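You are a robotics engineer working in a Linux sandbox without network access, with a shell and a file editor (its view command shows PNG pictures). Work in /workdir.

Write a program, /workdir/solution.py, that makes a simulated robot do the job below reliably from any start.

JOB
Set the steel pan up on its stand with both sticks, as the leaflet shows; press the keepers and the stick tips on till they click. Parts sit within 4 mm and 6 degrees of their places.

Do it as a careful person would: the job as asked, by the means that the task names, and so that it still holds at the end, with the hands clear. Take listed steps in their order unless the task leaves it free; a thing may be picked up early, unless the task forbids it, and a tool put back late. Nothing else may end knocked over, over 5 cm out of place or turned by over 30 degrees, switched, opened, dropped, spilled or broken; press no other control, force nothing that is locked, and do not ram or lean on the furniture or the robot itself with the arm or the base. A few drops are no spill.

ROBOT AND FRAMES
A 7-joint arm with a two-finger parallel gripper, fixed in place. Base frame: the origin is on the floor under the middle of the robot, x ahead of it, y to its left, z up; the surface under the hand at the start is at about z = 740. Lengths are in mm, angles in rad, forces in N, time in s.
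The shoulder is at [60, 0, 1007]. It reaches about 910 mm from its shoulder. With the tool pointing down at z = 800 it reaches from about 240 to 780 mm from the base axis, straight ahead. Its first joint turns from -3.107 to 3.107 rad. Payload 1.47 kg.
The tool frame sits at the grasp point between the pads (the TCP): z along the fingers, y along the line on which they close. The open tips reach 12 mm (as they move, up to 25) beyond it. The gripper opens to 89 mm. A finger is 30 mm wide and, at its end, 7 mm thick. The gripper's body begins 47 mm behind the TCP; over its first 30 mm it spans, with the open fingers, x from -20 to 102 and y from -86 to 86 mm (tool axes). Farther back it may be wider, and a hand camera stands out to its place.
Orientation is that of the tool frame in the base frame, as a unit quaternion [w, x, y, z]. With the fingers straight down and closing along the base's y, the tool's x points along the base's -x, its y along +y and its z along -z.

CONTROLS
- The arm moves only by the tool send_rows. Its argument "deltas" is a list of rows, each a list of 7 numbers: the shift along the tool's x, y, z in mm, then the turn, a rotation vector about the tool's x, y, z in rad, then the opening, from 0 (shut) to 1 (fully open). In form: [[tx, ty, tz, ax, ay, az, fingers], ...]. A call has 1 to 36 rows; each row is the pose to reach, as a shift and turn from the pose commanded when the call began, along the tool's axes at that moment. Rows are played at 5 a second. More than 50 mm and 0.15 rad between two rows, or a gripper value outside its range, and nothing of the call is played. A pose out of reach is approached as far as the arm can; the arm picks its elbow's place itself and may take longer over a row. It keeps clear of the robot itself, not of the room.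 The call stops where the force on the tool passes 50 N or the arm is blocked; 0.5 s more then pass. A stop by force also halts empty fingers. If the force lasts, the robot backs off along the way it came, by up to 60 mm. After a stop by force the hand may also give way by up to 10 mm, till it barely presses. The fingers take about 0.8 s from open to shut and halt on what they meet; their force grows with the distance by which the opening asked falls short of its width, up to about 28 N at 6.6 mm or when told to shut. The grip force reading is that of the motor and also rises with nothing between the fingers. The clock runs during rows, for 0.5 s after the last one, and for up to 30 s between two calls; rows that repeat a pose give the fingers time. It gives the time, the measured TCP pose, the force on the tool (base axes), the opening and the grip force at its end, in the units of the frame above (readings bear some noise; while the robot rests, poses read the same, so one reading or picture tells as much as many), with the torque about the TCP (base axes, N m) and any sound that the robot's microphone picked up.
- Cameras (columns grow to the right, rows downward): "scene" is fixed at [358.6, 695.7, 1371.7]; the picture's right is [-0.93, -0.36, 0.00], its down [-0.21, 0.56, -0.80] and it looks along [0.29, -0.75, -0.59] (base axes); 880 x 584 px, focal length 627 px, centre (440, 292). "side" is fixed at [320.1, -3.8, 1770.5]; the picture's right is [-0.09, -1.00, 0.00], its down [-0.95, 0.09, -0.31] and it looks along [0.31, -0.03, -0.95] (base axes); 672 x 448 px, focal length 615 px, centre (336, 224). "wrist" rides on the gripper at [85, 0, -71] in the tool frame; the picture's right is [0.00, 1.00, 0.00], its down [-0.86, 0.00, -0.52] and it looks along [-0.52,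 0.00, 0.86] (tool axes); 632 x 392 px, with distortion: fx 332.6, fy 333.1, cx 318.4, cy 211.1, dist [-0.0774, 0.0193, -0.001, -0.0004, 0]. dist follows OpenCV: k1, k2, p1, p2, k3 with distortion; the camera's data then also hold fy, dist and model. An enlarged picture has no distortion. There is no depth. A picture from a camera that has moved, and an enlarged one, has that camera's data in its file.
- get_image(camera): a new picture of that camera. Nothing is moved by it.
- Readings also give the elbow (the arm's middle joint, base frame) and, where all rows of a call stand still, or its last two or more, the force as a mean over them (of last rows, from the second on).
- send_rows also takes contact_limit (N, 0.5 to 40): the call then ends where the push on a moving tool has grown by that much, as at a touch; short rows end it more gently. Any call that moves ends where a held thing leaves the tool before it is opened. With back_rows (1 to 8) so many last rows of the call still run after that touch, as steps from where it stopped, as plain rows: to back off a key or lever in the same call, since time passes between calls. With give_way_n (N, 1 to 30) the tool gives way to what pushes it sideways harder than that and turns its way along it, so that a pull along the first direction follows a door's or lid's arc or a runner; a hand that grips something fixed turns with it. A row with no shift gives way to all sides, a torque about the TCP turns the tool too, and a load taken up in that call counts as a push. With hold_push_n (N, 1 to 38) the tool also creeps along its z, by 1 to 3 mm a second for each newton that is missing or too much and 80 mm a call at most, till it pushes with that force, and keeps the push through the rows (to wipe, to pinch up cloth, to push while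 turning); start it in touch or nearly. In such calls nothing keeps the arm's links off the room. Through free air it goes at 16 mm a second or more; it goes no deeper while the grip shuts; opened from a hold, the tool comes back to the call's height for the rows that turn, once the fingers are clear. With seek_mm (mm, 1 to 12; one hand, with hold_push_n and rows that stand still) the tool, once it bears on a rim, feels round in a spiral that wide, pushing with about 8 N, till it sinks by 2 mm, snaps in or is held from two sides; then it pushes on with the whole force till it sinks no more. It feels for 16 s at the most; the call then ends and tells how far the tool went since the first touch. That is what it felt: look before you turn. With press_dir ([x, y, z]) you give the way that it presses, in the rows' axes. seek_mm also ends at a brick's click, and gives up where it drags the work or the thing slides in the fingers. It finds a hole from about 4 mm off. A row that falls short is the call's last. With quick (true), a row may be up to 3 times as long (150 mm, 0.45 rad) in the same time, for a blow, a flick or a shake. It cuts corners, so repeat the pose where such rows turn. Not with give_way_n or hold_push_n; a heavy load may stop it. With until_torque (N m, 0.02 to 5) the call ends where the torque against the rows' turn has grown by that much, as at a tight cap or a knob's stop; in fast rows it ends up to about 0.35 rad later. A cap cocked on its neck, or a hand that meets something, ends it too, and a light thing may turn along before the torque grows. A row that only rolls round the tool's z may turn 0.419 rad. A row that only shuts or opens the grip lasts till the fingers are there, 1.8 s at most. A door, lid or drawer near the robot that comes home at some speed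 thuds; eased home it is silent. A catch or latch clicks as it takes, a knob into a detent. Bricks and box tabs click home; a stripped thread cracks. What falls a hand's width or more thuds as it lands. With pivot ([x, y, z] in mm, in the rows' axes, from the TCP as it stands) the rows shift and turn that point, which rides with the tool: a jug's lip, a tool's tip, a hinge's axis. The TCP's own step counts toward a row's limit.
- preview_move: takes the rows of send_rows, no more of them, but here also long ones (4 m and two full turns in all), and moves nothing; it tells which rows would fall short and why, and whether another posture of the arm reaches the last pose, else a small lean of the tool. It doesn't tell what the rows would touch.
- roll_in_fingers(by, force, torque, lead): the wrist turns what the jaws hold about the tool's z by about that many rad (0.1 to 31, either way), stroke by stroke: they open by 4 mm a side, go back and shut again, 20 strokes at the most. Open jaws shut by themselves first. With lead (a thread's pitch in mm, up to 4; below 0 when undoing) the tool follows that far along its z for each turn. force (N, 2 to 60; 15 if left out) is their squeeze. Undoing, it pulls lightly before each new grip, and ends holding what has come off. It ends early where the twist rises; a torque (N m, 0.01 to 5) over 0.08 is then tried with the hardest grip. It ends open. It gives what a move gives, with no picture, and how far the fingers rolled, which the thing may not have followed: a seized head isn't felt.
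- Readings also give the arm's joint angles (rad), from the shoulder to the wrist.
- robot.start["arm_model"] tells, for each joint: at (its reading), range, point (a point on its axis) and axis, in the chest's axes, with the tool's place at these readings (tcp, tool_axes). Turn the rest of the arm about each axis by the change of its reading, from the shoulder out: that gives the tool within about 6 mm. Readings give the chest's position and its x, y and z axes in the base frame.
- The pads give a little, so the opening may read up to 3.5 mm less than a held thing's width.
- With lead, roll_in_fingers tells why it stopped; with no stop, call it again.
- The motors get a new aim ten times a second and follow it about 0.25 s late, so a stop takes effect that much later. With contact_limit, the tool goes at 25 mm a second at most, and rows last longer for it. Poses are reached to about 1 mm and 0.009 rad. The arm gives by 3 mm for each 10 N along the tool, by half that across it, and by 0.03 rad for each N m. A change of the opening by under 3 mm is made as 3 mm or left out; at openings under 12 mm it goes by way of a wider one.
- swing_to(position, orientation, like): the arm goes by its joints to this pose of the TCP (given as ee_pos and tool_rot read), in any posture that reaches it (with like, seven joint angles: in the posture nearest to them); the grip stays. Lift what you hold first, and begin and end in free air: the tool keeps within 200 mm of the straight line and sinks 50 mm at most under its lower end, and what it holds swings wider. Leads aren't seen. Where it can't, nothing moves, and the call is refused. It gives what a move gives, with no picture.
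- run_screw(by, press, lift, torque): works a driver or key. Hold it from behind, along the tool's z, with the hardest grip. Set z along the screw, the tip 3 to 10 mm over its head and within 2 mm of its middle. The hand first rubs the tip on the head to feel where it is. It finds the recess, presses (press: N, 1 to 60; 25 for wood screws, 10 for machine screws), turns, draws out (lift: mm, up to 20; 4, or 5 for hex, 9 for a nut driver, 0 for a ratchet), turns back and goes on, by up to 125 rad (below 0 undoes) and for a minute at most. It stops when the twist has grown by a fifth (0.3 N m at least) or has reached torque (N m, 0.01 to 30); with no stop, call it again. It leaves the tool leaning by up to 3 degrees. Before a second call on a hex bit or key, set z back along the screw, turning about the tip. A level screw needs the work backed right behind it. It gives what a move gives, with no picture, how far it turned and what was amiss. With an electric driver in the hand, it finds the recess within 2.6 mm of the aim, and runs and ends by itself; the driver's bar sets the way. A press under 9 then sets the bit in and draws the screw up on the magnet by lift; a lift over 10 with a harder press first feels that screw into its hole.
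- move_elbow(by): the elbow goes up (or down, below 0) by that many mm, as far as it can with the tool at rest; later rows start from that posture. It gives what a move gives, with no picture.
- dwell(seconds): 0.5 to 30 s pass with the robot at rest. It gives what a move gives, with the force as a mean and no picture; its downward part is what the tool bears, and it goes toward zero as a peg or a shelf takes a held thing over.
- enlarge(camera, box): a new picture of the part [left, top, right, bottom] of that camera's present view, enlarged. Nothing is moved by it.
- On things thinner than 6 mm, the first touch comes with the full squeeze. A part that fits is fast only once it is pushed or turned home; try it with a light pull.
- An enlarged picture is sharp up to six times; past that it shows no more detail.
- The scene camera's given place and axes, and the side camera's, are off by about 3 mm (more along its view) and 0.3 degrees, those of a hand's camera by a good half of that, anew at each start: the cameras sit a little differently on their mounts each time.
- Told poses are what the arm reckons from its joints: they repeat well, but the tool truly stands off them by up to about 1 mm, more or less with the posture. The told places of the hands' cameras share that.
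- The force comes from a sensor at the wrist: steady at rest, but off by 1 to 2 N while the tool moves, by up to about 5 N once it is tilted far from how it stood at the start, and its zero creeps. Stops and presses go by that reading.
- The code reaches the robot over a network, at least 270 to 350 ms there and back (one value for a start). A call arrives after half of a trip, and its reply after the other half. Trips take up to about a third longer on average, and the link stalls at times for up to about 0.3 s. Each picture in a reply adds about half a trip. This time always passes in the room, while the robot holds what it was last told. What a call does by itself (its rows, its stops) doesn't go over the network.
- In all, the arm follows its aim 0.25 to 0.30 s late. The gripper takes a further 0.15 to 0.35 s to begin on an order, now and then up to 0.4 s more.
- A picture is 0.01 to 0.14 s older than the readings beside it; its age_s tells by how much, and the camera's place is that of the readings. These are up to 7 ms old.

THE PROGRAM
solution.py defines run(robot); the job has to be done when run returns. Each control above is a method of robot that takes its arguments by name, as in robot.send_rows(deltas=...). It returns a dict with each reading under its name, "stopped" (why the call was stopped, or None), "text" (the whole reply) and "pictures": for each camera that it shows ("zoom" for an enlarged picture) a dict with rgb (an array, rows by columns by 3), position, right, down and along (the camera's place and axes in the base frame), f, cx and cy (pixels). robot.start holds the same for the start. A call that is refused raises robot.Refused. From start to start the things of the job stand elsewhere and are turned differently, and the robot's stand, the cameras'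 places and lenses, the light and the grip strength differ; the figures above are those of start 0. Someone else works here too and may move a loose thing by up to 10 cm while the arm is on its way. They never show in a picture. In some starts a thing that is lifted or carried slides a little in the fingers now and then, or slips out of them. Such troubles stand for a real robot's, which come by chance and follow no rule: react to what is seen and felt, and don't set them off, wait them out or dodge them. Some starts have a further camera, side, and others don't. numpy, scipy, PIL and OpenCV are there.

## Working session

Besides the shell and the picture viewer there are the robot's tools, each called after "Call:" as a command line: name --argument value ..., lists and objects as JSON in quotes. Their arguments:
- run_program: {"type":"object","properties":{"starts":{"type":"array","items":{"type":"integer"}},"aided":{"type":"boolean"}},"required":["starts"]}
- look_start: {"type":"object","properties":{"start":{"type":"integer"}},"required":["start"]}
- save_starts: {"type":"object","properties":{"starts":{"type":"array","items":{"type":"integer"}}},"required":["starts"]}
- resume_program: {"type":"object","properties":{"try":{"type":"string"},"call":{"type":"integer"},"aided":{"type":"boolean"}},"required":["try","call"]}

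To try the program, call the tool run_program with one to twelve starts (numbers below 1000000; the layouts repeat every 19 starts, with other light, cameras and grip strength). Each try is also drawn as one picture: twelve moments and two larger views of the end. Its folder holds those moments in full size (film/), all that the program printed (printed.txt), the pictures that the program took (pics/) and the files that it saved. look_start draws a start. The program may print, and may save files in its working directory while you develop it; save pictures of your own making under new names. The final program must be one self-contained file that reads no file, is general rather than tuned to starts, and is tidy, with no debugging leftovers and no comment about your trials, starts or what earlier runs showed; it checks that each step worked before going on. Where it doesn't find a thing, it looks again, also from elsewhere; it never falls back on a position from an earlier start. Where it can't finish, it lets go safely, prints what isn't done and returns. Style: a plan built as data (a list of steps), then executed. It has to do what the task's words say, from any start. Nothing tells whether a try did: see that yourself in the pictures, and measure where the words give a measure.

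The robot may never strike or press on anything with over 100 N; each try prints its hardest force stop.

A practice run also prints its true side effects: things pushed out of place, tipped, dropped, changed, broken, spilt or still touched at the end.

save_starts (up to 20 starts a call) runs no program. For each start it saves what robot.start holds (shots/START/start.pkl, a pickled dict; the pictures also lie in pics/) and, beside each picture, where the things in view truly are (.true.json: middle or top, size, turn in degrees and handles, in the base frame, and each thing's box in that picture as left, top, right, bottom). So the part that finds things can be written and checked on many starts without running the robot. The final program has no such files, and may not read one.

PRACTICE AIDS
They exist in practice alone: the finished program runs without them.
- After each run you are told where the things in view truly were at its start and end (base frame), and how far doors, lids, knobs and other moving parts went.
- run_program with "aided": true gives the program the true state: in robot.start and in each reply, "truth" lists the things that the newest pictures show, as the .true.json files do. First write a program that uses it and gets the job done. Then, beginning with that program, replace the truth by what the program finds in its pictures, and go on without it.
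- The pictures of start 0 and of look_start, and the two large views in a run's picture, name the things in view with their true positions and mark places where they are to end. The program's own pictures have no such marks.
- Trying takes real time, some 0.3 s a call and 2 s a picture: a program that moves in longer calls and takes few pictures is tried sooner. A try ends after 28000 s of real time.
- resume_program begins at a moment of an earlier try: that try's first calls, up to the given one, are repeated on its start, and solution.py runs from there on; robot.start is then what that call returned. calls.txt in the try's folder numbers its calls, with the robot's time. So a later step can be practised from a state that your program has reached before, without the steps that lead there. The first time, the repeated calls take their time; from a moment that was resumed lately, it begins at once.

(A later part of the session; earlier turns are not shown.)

View /workdir/runs/002_start0/pics/001_zoom.png

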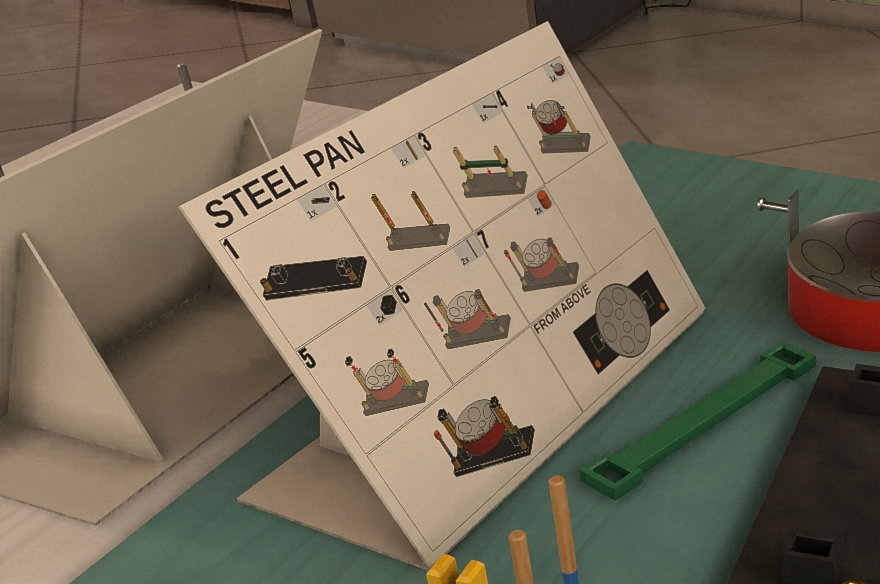

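View /workdir/runs/002_start0/pics/002_zoom.png

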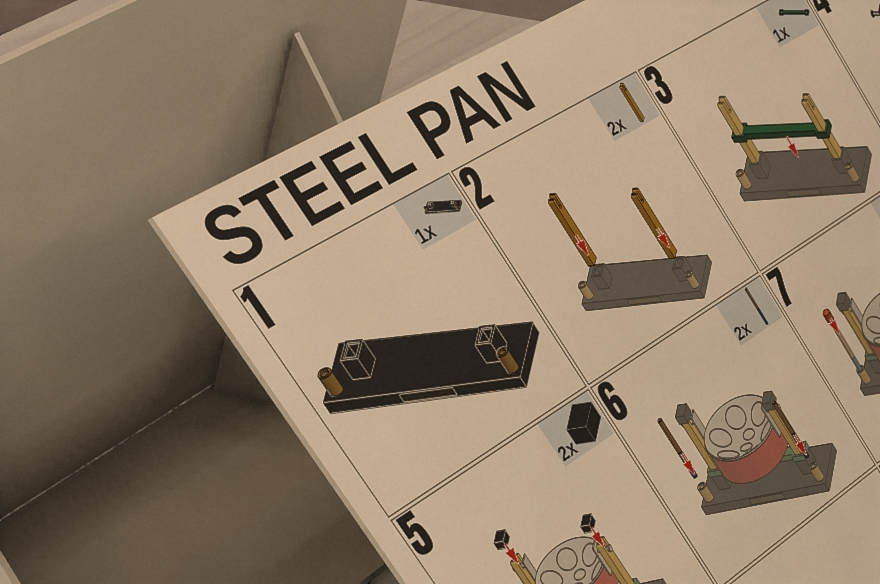

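View /workdir/runs/002_start0/pics/003_zoom.png

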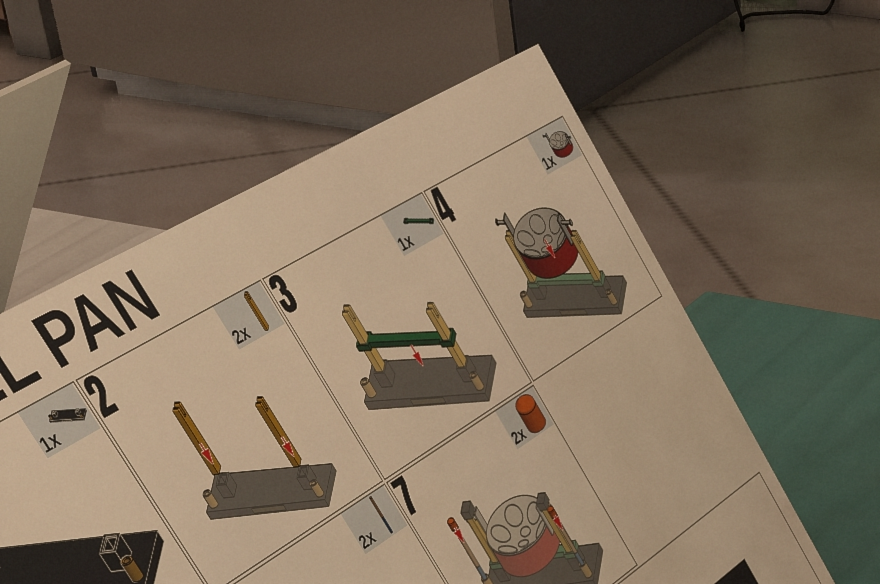

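View /workdir/runs/002_start0/pics/004_zoom.png

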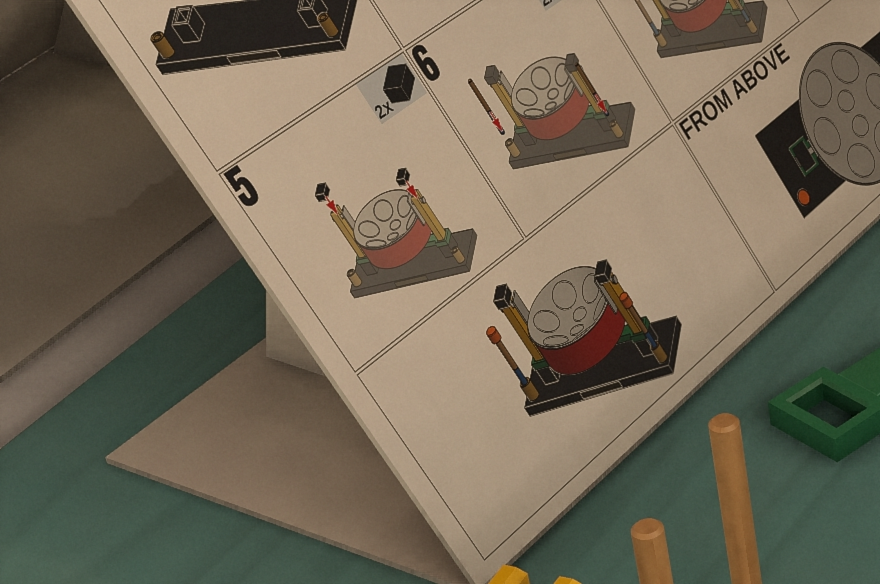

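View /workdir/runs/002_start0/pics/007_zoom.png

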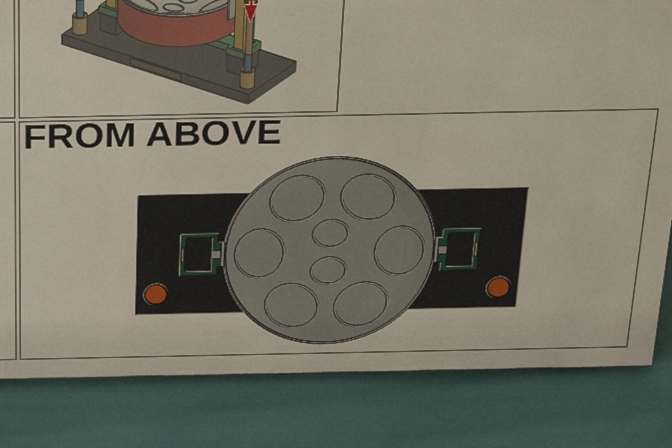

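View /workdir/runs/002_start0/film.png

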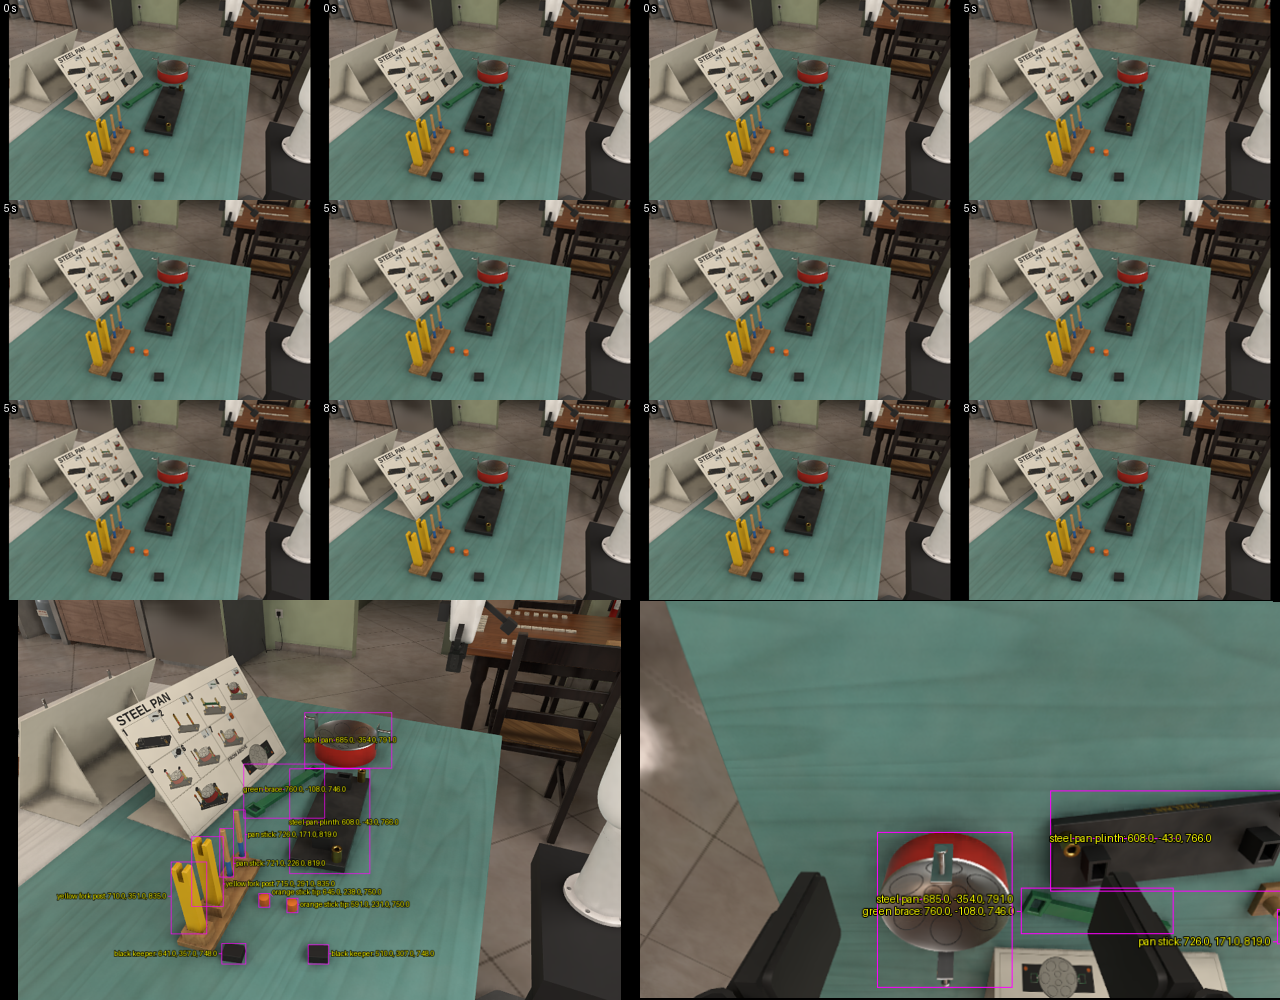

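```bash
cd /workdir; cat > mont.py <<'E'
import sys, cv2, numpy as np
def mont(files, out, cols=2, w=None):
    ims=[cv2.imread(f) if isinstance(f,str) else f for f in files]
    if w: ims=[cv2.resize(i,(w,int(i.shape[0]*w/i.shape[1])),interpolation=cv2.INTER_AREA) for i in ims]
    H=max(i.shape[0] for i in ims); W=max(i.shape[1] for i in ims)
    rows=(len(ims)+cols-1)//cols
    M=np.zeros((rows*H,cols*W,3),np.uint8)
    for k,i in enumerate(ims):
        M[k//cols*H:k//cols*H+i.shape[0], k%cols*W:k%cols*W+i.shape[1]]=i
    cv2.imwrite(out,M)
if __name__=='__main__':
    mont(sys.argv[4:], sys.argv[1], int(sys.argv[2]), int(sys.argv[3]) or None)
E
mkdir -p v; P=runs/002_start0/pics; python3 mont.py v/a.png 2 0 $P/009_zoom.png $P/010_zoom.png $P/012_zoom.png $P/013_zoom.png $P/014_zoom.png $P/015_zoom.png
python3 mont.py v/b.png 4 480 $(for i in $(seq 0 18); do echo shots/$i/pics/000_side.png; done)
python3 mont.py v/c.png 4 480 $(for i in $(seq 0 18); do echo shots/$i/pics/000_scene.png; done)
python3 - <<'E'
import pickle, json
for i in range(19):
    s=pickle.load(open(f'shots/{i}/start.pkl','rb'))
    print(i, s['ee_pos'], s['tool_rot'], s['chest position'], list(s['pictures']), s['pictures']['scene']['position'], s['pictures']['side']['position'], s['pictures']['wrist']['f'])
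    th={}
    for c in ['scene','side','wrist']:
        for t in json.load(open(f'shots/{i}/pics/000_{c}.true.json'))['things']:
            th[(t['name'],tuple(t['centre']))]=t
    print('    ', '; '.join(f"{t['name'].split()[-1]} {t['centre'][0]:.0f},{t['centre'][1]:.0f},{t['centre'][2]:.0f} y{t['yaw']:.0f}" for k,t in sorted(th.items())))
    print('    ', {t['name'].split()[-1]:t['size'] for t in th.values()})
E
```

```text
0 [421.5, -328.1, 1050.5] [0.0, 0.0, 1.0, 0.0] [-0.1, 0.1, 1007.0] ['scene', 'wrist', 'side'] [ 358.6  695.7 1371.7] [ 320.1   -3.8 1770.5] 332.6
     keeper 510,307,748 y-71; keeper 641,357,748 y-77; brace 760,-108,746 y-108; tip 591,231,750 y-78; tip 645,238,750 y-106; stick 721,226,819 y-85; stick 726,171,819 y-85; pan 685,-354,791 y0; plinth 608,-43,766 y-83; post 710,351,835 y-85; post 715,291,835 y-85
     {'plinth': [330.0, 116.0, 52.0], 'post': [16.0, 26.0, 166.0], 'stick': [10.0, 10.0, 135.0], 'brace': [256.0, 40.0, 12.0], 'pan': [254.0, 182.0, 102.0], 'keeper': [23.0, 33.0, 17.0], 'tip': [19.0, 19.0, 21.0]}
1 [430.5, -134.6, 1076.7] [0.0, 0.001, 1.0, 0.001] [-0.0, 0.1, 1007.2] ['scene', 'wrist', 'side'] [ 158.2  416.9 1640.1] [ 386.4 -139.3 1843.8] 332.6
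     keeper 483,229,748 y-53; keeper 511,409,748 y-86; brace 708,-10,746 y-92; tip 533,281,750 y-91; tip 556,228,750 y-119; stick 679,222,819 y-100; stick 689,276,819 y-100; pan 612,-389,791 y11; plinth 577,-22,766 y-81; post 700,340,835 y-100; post 710,399,835 y-100
     {'plinth': [330.0, 116.0, 52.0], 'post': [16.0, 26.0, 166.0], 'stick': [10.0, 10.0, 135.0], 'brace': [256.0, 40.0, 12.0], 'pan': [254.0, 182.0, 102.0], 'keeper': [23.0, 33.0, 17.0], 'tip': [19.0, 19.0, 21.0]}
2 [460.3, -48.4, 1071.1] [0.0, 0.001, 1.0, 0.0] [0.1, 0.0, 1007.1] ['scene', 'wrist', 'side'] [ 242.   601.9 1442.1] [ 416.3 -110.2 1804.5] 332.6
     keeper 542,314,748 y-57; keeper 655,350,748 y-75; brace 717,-22,746 y-85; tip 531,189,750 y-76; tip 640,251,750 y-69; stick 724,159,819 y-93; stick 727,213,819 y-93; pan 625,-338,791 y13; plinth 569,-32,766 y-83; post 730,278,835 y-93; post 733,338,835 y-93
     {'plinth': [330.0, 116.0, 52.0], 'post': [16.0, 26.0, 166.0], 'stick': [10.0, 10.0, 135.0], 'brace': [256.0, 40.0, 12.0], 'pan': [254.0, 182.0, 102.0], 'keeper': [23.0, 33.0, 17.0], 'tip': [19.0, 19.0, 21.0]}
3 [469.1, -254.6, 1010.7] [-0.001, -0.001, 1.0, 0.0] [0.1, -0.1, 1007.0] ['scene', 'wrist', 'side'] [ 253.   618.5 1457.8] [ 359.7  -42.4 1818. ] 332.6
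     keeper 538,301,748 y-101; keeper 632,374,748 y-103; brace 745,-65,746 y-77; tip 519,214,750 y-70; tip 590,255,750 y-94; stick 715,202,819 y-97; stick 722,256,819 y-97; pan 653,-356,791 y-29; plinth 585,-26,766 y-98; post 729,321,835 y-97; post 736,380,835 y-97
     {'plinth': [330.0, 116.0, 52.0], 'post': [16.0, 26.0, 166.0], 'stick': [10.0, 10.0, 135.0], 'brace': [256.0, 40.0, 12.0], 'pan': [254.0, 182.0, 102.0], 'keeper': [23.0, 33.0, 17.0], 'tip': [19.0, 19.0, 21.0]}
4 [416.1, -334.9, 1082.0] [0.0, 0.0, 1.0, 0.0] [0.1, 0.0, 1007.1] ['scene', 'wrist', 'side'] [-129.6  800.1 1544.7] [ 202.8  -50.2 1751.3] 332.6
     keeper 549,258,748 y-103; keeper 642,362,748 y-93; brace 725,-39,746 y-98; tip 543,192,750 y-75; tip 633,177,750 y-91; stick 734,162,819 y-103; stick 746,215,819 y-103; pan 558,-340,791 y-9; plinth 581,-33,766 y-100; post 762,278,835 y-103; post 776,337,835 y-103
     {'plinth': [330.0, 116.0, 52.0], 'post': [16.0, 26.0, 166.0], 'stick': [10.0, 10.0, 135.0], 'brace': [256.0, 40.0, 12.0], 'pan': [254.0, 182.0, 102.0], 'keeper': [23.0, 33.0, 17.0], 'tip': [19.0, 19.0, 21.0]}
5 [412.8, 209.6, 1041.2] [0.0, 0.0, 1.0, 0.0] [0.1, 0.3, 1007.1] ['scene', 'wrist', 'side'] [  66.  -770.6 1794.7] [ 258.1 -280.1 2112.9] 332.6
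     keeper 499,329,748 y-75; keeper 535,395,748 y-107; brace 731,-17,746 y-89; tip 499,110,750 y-108; tip 523,176,750 y-116; stick 716,239,819 y-88; stick 719,184,819 y-88; holder 715,274,758 y-88; pan 640,-335,791 y4; plinth 608,-30,766 y-84; post 711,364,835 y-88; post 714,304,835 y-88
     {'plinth': [330.0, 116.0, 52.0], 'post': [16.0, 26.0, 166.0], 'stick': [10.0, 10.0, 135.0], 'brace': [256.0, 40.0, 12.0], 'pan': [254.0, 182.0, 102.0], 'keeper': [23.0, 33.0, 17.0], 'tip': [19.0, 19.0, 21.0], 'holder': [220.0, 64.0, 36.0]}
6 [517.3, -5.5, 997.9] [0.0, -0.001, 1.0, 0.0] [0.0, -0.2, 1006.9] ['scene', 'wrist', 'side'] [  67.1  873.  1678.2] [ 174.9   55.2 2144.5] 332.6
     keeper 563,416,748 y-109; keeper 609,337,748 y-63; brace 776,-30,746 y-86; tip 516,182,750 y-126; tip 591,282,750 y-112; stick 703,235,819 y-93; stick 706,290,819 y-93; pan 611,-366,791 y25; plinth 605,-30,766 y-77; post 709,354,835 y-93; post 712,414,835 y-93
     {'plinth': [330.0, 116.0, 52.0], 'post': [16.0, 26.0, 166.0], 'stick': [10.0, 10.0, 135.0], 'brace': [256.0, 40.0, 12.0], 'pan': [254.0, 182.0, 102.0], 'keeper': [23.0, 33.0, 17.0], 'tip': [19.0, 19.0, 21.0]}
7 [415.6, 257.2, 1035.6] [0.0, 0.0, 1.0, 0.0] [0.0, -0.0, 1007.2] ['scene', 'wrist', 'side'] [  -1.8 -860.5 1742.8] [ 324.7 -115.7 1828.3] 332.6
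     keeper 484,390,748 y-55; keeper 485,212,748 y-80; brace 753,-35,746 y-91; tip 506,93,750 y-111; tip 576,282,750 y-100; stick 686,224,819 y-111; stick 705,276,819 y-111; holder 718,308,758 y-111; pan 593,-374,791 y-17; plinth 621,-26,766 y-97; post 729,336,835 y-111; post 750,392,835 y-111
     {'plinth': [330.0, 116.0, 52.0], 'post': [16.0, 26.0, 166.0], 'stick': [10.0, 10.0, 135.0], 'brace': [256.0, 40.0, 12.0], 'pan': [254.0, 182.0, 102.0], 'keeper': [23.0, 33.0, 17.0], 'tip': [19.0, 19.0, 21.0], 'holder': [220.0, 64.0, 36.0]}
8 [457.2, -71.8, 1072.3] [0.0, 0.001, 1.0, -0.001] [-0.1, 0.2, 1007.0] ['scene', 'wrist', 'side'] [ 249.2  521.8 1563.4] [ 247.6  231.2 2094.1] 332.6
     keeper 544,276,748 y-59; keeper 609,339,748 y-65; brace 739,-21,746 y-103; tip 514,187,750 y-115; tip 686,157,750 y-71; stick 699,218,819 y-102; stick 711,272,819 y-102; pan 603,-299,791 y4; plinth 590,-17,766 y-91; post 725,336,835 y-102; post 737,394,835 y-102
     {'plinth': [330.0, 116.0, 52.0], 'post': [16.0, 26.0, 166.0], 'stick': [10.0, 10.0, 135.0], 'brace': [256.0, 40.0, 12.0], 'pan': [254.0, 182.0, 102.0], 'keeper': [23.0, 33.0, 17.0], 'tip': [19.0, 19.0, 21.0]}
9 [447.9, -118.1, 982.8] [0.0, 0.0, 1.0, 0.0] [-0.0, -0.2, 1006.8] ['scene', 'wrist', 'side'] [ 213.6  641.  1383.7] [ 395.3  -48.9 1819.1] 332.6
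     keeper 472,306,748 y-87; keeper 528,276,748 y-62; brace 769,-20,746 y-98; tip 521,210,750 y-68; tip 586,269,750 y-109; stick 698,245,819 y-84; stick 705,191,819 y-84; pan 578,-379,791 y7; plinth 581,-59,766 y-71; post 684,369,835 y-84; post 691,310,835 y-84
     {'plinth': [330.0, 116.0, 52.0], 'post': [16.0, 26.0, 166.0], 'stick': [10.0, 10.0, 135.0], 'brace': [256.0, 40.0, 12.0], 'pan': [254.0, 182.0, 102.0], 'keeper': [23.0, 33.0, 17.0], 'tip': [19.0, 19.0, 21.0]}
10 [377.8, 124.0, 1092.4] [0.0, 0.0, 1.0, 0.0] [0.1, -0.0, 1007.2] ['scene', 'wrist', 'side'] [ 279.3 -578.2 1539.9] [ 366.1   38.7 1775.5] 332.6
     keeper 486,286,748 y-77; keeper 617,317,748 y-109; brace 777,-3,746 y-93; tip 487,74,750 y-63; tip 538,239,750 y-87; stick 715,253,819 y-81; stick 724,199,819 y-81; pan 631,-338,791 y6; plinth 635,-33,766 y-88; post 695,377,835 y-81; post 705,317,835 y-81
     {'plinth': [330.0, 116.0, 52.0], 'post': [16.0, 26.0, 166.0], 'stick': [10.0, 10.0, 135.0], 'brace': [256.0, 40.0, 12.0], 'pan': [254.0, 182.0, 102.0], 'keeper': [23.0, 33.0, 17.0], 'tip': [19.0, 19.0, 21.0]}
11 [455.8, -81.1, 1077.9] [0.0, 0.0, 1.0, 0.0] [-0.1, 0.1, 1007.2] ['scene', 'wrist', 'side'] [ 277.8  608.  1945.7] [ 675.1   22.  1823. ] 332.6
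     keeper 543,277,748 y-95; keeper 649,344,748 y-48; brace 731,-56,746 y-97; tip 592,225,750 y-60; tip 599,287,750 y-56; stick 732,223,819 y-89; stick 734,168,819 y-89; pan 617,-357,791 y-11; plinth 594,-37,766 y-85; post 729,348,835 y-89; post 730,288,835 y-89
     {'plinth': [330.0, 116.0, 52.0], 'post': [16.0, 26.0, 166.0], 'stick': [10.0, 10.0, 135.0], 'brace': [256.0, 40.0, 12.0], 'pan': [254.0, 182.0, 102.0], 'keeper': [23.0, 33.0, 17.0], 'tip': [19.0, 19.0, 21.0]}
12 [378.7, 99.6, 1061.6] [0.0, 0.0, 1.0, 0.0] [0.2, 0.2, 1007.1] ['scene', 'wrist', 'side'] [ 401.4  619.5 1462.6] [ 712.1  -55.8 1824.1] 332.6
     keeper 483,243,748 y-125; keeper 540,183,748 y-84; brace 715,-40,746 y-89; tip 593,261,750 y-83; tip 609,204,750 y-58; stick 698,193,819 y-87; stick 701,138,819 y-87; pan 562,-388,791 y17; plinth 584,-65,766 y-89; post 691,318,835 y-87; post 694,258,835 y-87
     {'plinth': [330.0, 116.0, 52.0], 'post': [16.0, 26.0, 166.0], 'stick': [10.0, 10.0, 135.0], 'brace': [256.0, 40.0, 12.0], 'pan': [254.0, 182.0, 102.0], 'keeper': [23.0, 33.0, 17.0], 'tip': [19.0, 19.0, 21.0]}
13 [441.8, 138.1, 992.7] [0.0, 0.0, 1.0, 0.0] [0.1, 0.0, 1007.1] ['scene', 'wrist', 'side'] [ 365.5  628.4 1495. ] [ 269.7   82.9 2141.9] 332.6
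     keeper 503,346,748 y-119; keeper 559,222,748 y-62; brace 754,-86,746 y-94; tip 515,282,750 y-109; tip 614,212,750 y-67; stick 691,192,819 y-100; stick 700,246,819 y-100; holder 706,280,758 y-100; pan 636,-376,791 y-8; plinth 587,-62,766 y-109; post 711,310,835 y-100; post 721,369,835 y-100
     {'plinth': [330.0, 116.0, 52.0], 'post': [16.0, 26.0, 166.0], 'stick': [10.0, 10.0, 135.0], 'brace': [256.0, 40.0, 12.0], 'pan': [254.0, 182.0, 102.0], 'keeper': [23.0, 33.0, 17.0], 'tip': [19.0, 19.0, 21.0], 'holder': [220.0, 64.0, 36.0]}
14 [298.3, 355.2, 1051.8] [0.0, 0.0, 1.0, -0.001] [-0.0, -0.0, 1007.1] ['scene', 'wrist', 'side'] [ 235.2  834.4 1815.2] [ 427.2  -47.6 1849.8] 332.6
     keeper 627,301,748 y-119; keeper 628,356,748 y-89; brace 757,-75,746 y-121; tip 482,205,750 y-83; tip 524,225,750 y-95; stick 698,212,819 y-94; stick 701,267,819 y-94; pan 603,-374,791 y-1; plinth 577,-26,766 y-93; post 706,332,835 y-94; post 710,392,835 y-94
     {'plinth': [330.0, 116.0, 52.0], 'post': [16.0, 26.0, 166.0], 'stick': [10.0, 10.0, 135.0], 'brace': [256.0, 40.0, 12.0], 'pan': [254.0, 182.0, 102.0], 'keeper': [23.0, 33.0, 17.0], 'tip': [19.0, 19.0, 21.0]}
15 [264.1, 301.4, 1042.3] [0.0, 0.001, 1.0, 0.0] [0.1, 0.1, 1007.0] ['scene', 'wrist', 'side'] [ 127.7 -771.2 1383.3] [ 326.6  178.9 1806.5] 332.6
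     keeper 510,182,748 y-82; keeper 540,353,748 y-84; brace 752,-21,746 y-91; tip 592,186,750 y-126; tip 650,243,750 y-96; stick 710,209,819 y-93; stick 713,264,819 y-93; pan 622,-390,791 y-30; plinth 605,-34,766 y-98; post 716,329,835 y-93; post 718,389,835 y-93
     {'plinth': [330.0, 116.0, 52.0], 'post': [16.0, 26.0, 166.0], 'stick': [10.0, 10.0, 135.0], 'brace': [256.0, 40.0, 12.0], 'pan': [254.0, 182.0, 102.0], 'keeper': [23.0, 33.0, 17.0], 'tip': [19.0, 19.0, 21.0]}
16 [427.9, -269.2, 1025.1] [0.0, -0.001, 1.0, 0.0] [-0.1, 0.2, 1007.1] ['scene', 'wrist', 'side'] [ 186.   630.6 1385.3] [ 429.   -49.2 1831. ] 332.6
     keeper 517,206,748 y-107; keeper 568,371,748 y-111; brace 721,-62,746 y-90; tip 574,223,750 y-88; tip 712,167,750 y-70; stick 677,220,819 y-92; stick 679,275,819 y-92; pan 662,-372,791 y22; plinth 603,-14,766 y-84; post 682,340,835 y-92; post 684,400,835 y-92
     {'plinth': [330.0, 116.0, 52.0], 'post': [16.0, 26.0, 166.0], 'stick': [10.0, 10.0, 135.0], 'brace': [256.0, 40.0, 12.0], 'pan': [254.0, 182.0, 102.0], 'keeper': [23.0, 33.0, 17.0], 'tip': [19.0, 19.0, 21.0]}
17 [373.3, 117.4, 1093.1] [0.001, 0.001, 1.0, 0.001] [0.1, -0.0, 1007.0] ['scene', 'wrist', 'side'] [ 374.   669.  1490.9] [ 330.2  145.2 1811.6] 332.6
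     keeper 542,224,748 y-68; keeper 550,316,748 y-127; brace 772,-43,746 y-89; tip 468,173,750 y-119; tip 519,145,750 y-78; stick 697,195,819 y-104; stick 710,248,819 y-104; pan 661,-369,791 y14; plinth 635,-51,766 y-92; post 725,311,835 y-104; post 740,370,835 y-104
     {'plinth': [330.0, 116.0, 52.0], 'post': [16.0, 26.0, 166.0], 'stick': [10.0, 10.0, 135.0], 'brace': [256.0, 40.0, 12.0], 'pan': [254.0, 182.0, 102.0], 'keeper': [23.0, 33.0, 17.0], 'tip': [19.0, 19.0, 21.0]}
18 [445.1, 250.3, 1082.6] [0.0, 0.001, 1.0, 0.0] [-0.2, 0.1, 1006.9] ['scene', 'wrist', 'side'] [ 114.9 -693.7 1950.1] [ 278.7  -52.1 1824.6] 332.6
     keeper 541,179,748 y-85; keeper 561,398,748 y-121; brace 704,-38,746 y-92; tip 479,191,750 y-51; tip 616,211,750 y-74; stick 685,242,819 y-88; stick 686,187,819 y-88; holder 684,277,758 y-88; pan 643,-385,791 y13; plinth 577,-43,766 y-87; post 681,367,835 y-88; post 683,307,835 y-88
     {'plinth': [330.0, 116.0, 52.0], 'post': [16.0, 26.0, 166.0], 'stick': [10.0, 10.0, 135.0], 'brace': [256.0, 40.0, 12.0], 'pan': [254.0, 182.0, 102.0], 'keeper': [23.0, 33.0, 17.0], 'tip': [19.0, 19.0, 21.0], 'holder': [220.0, 64.0, 36.0]}
```

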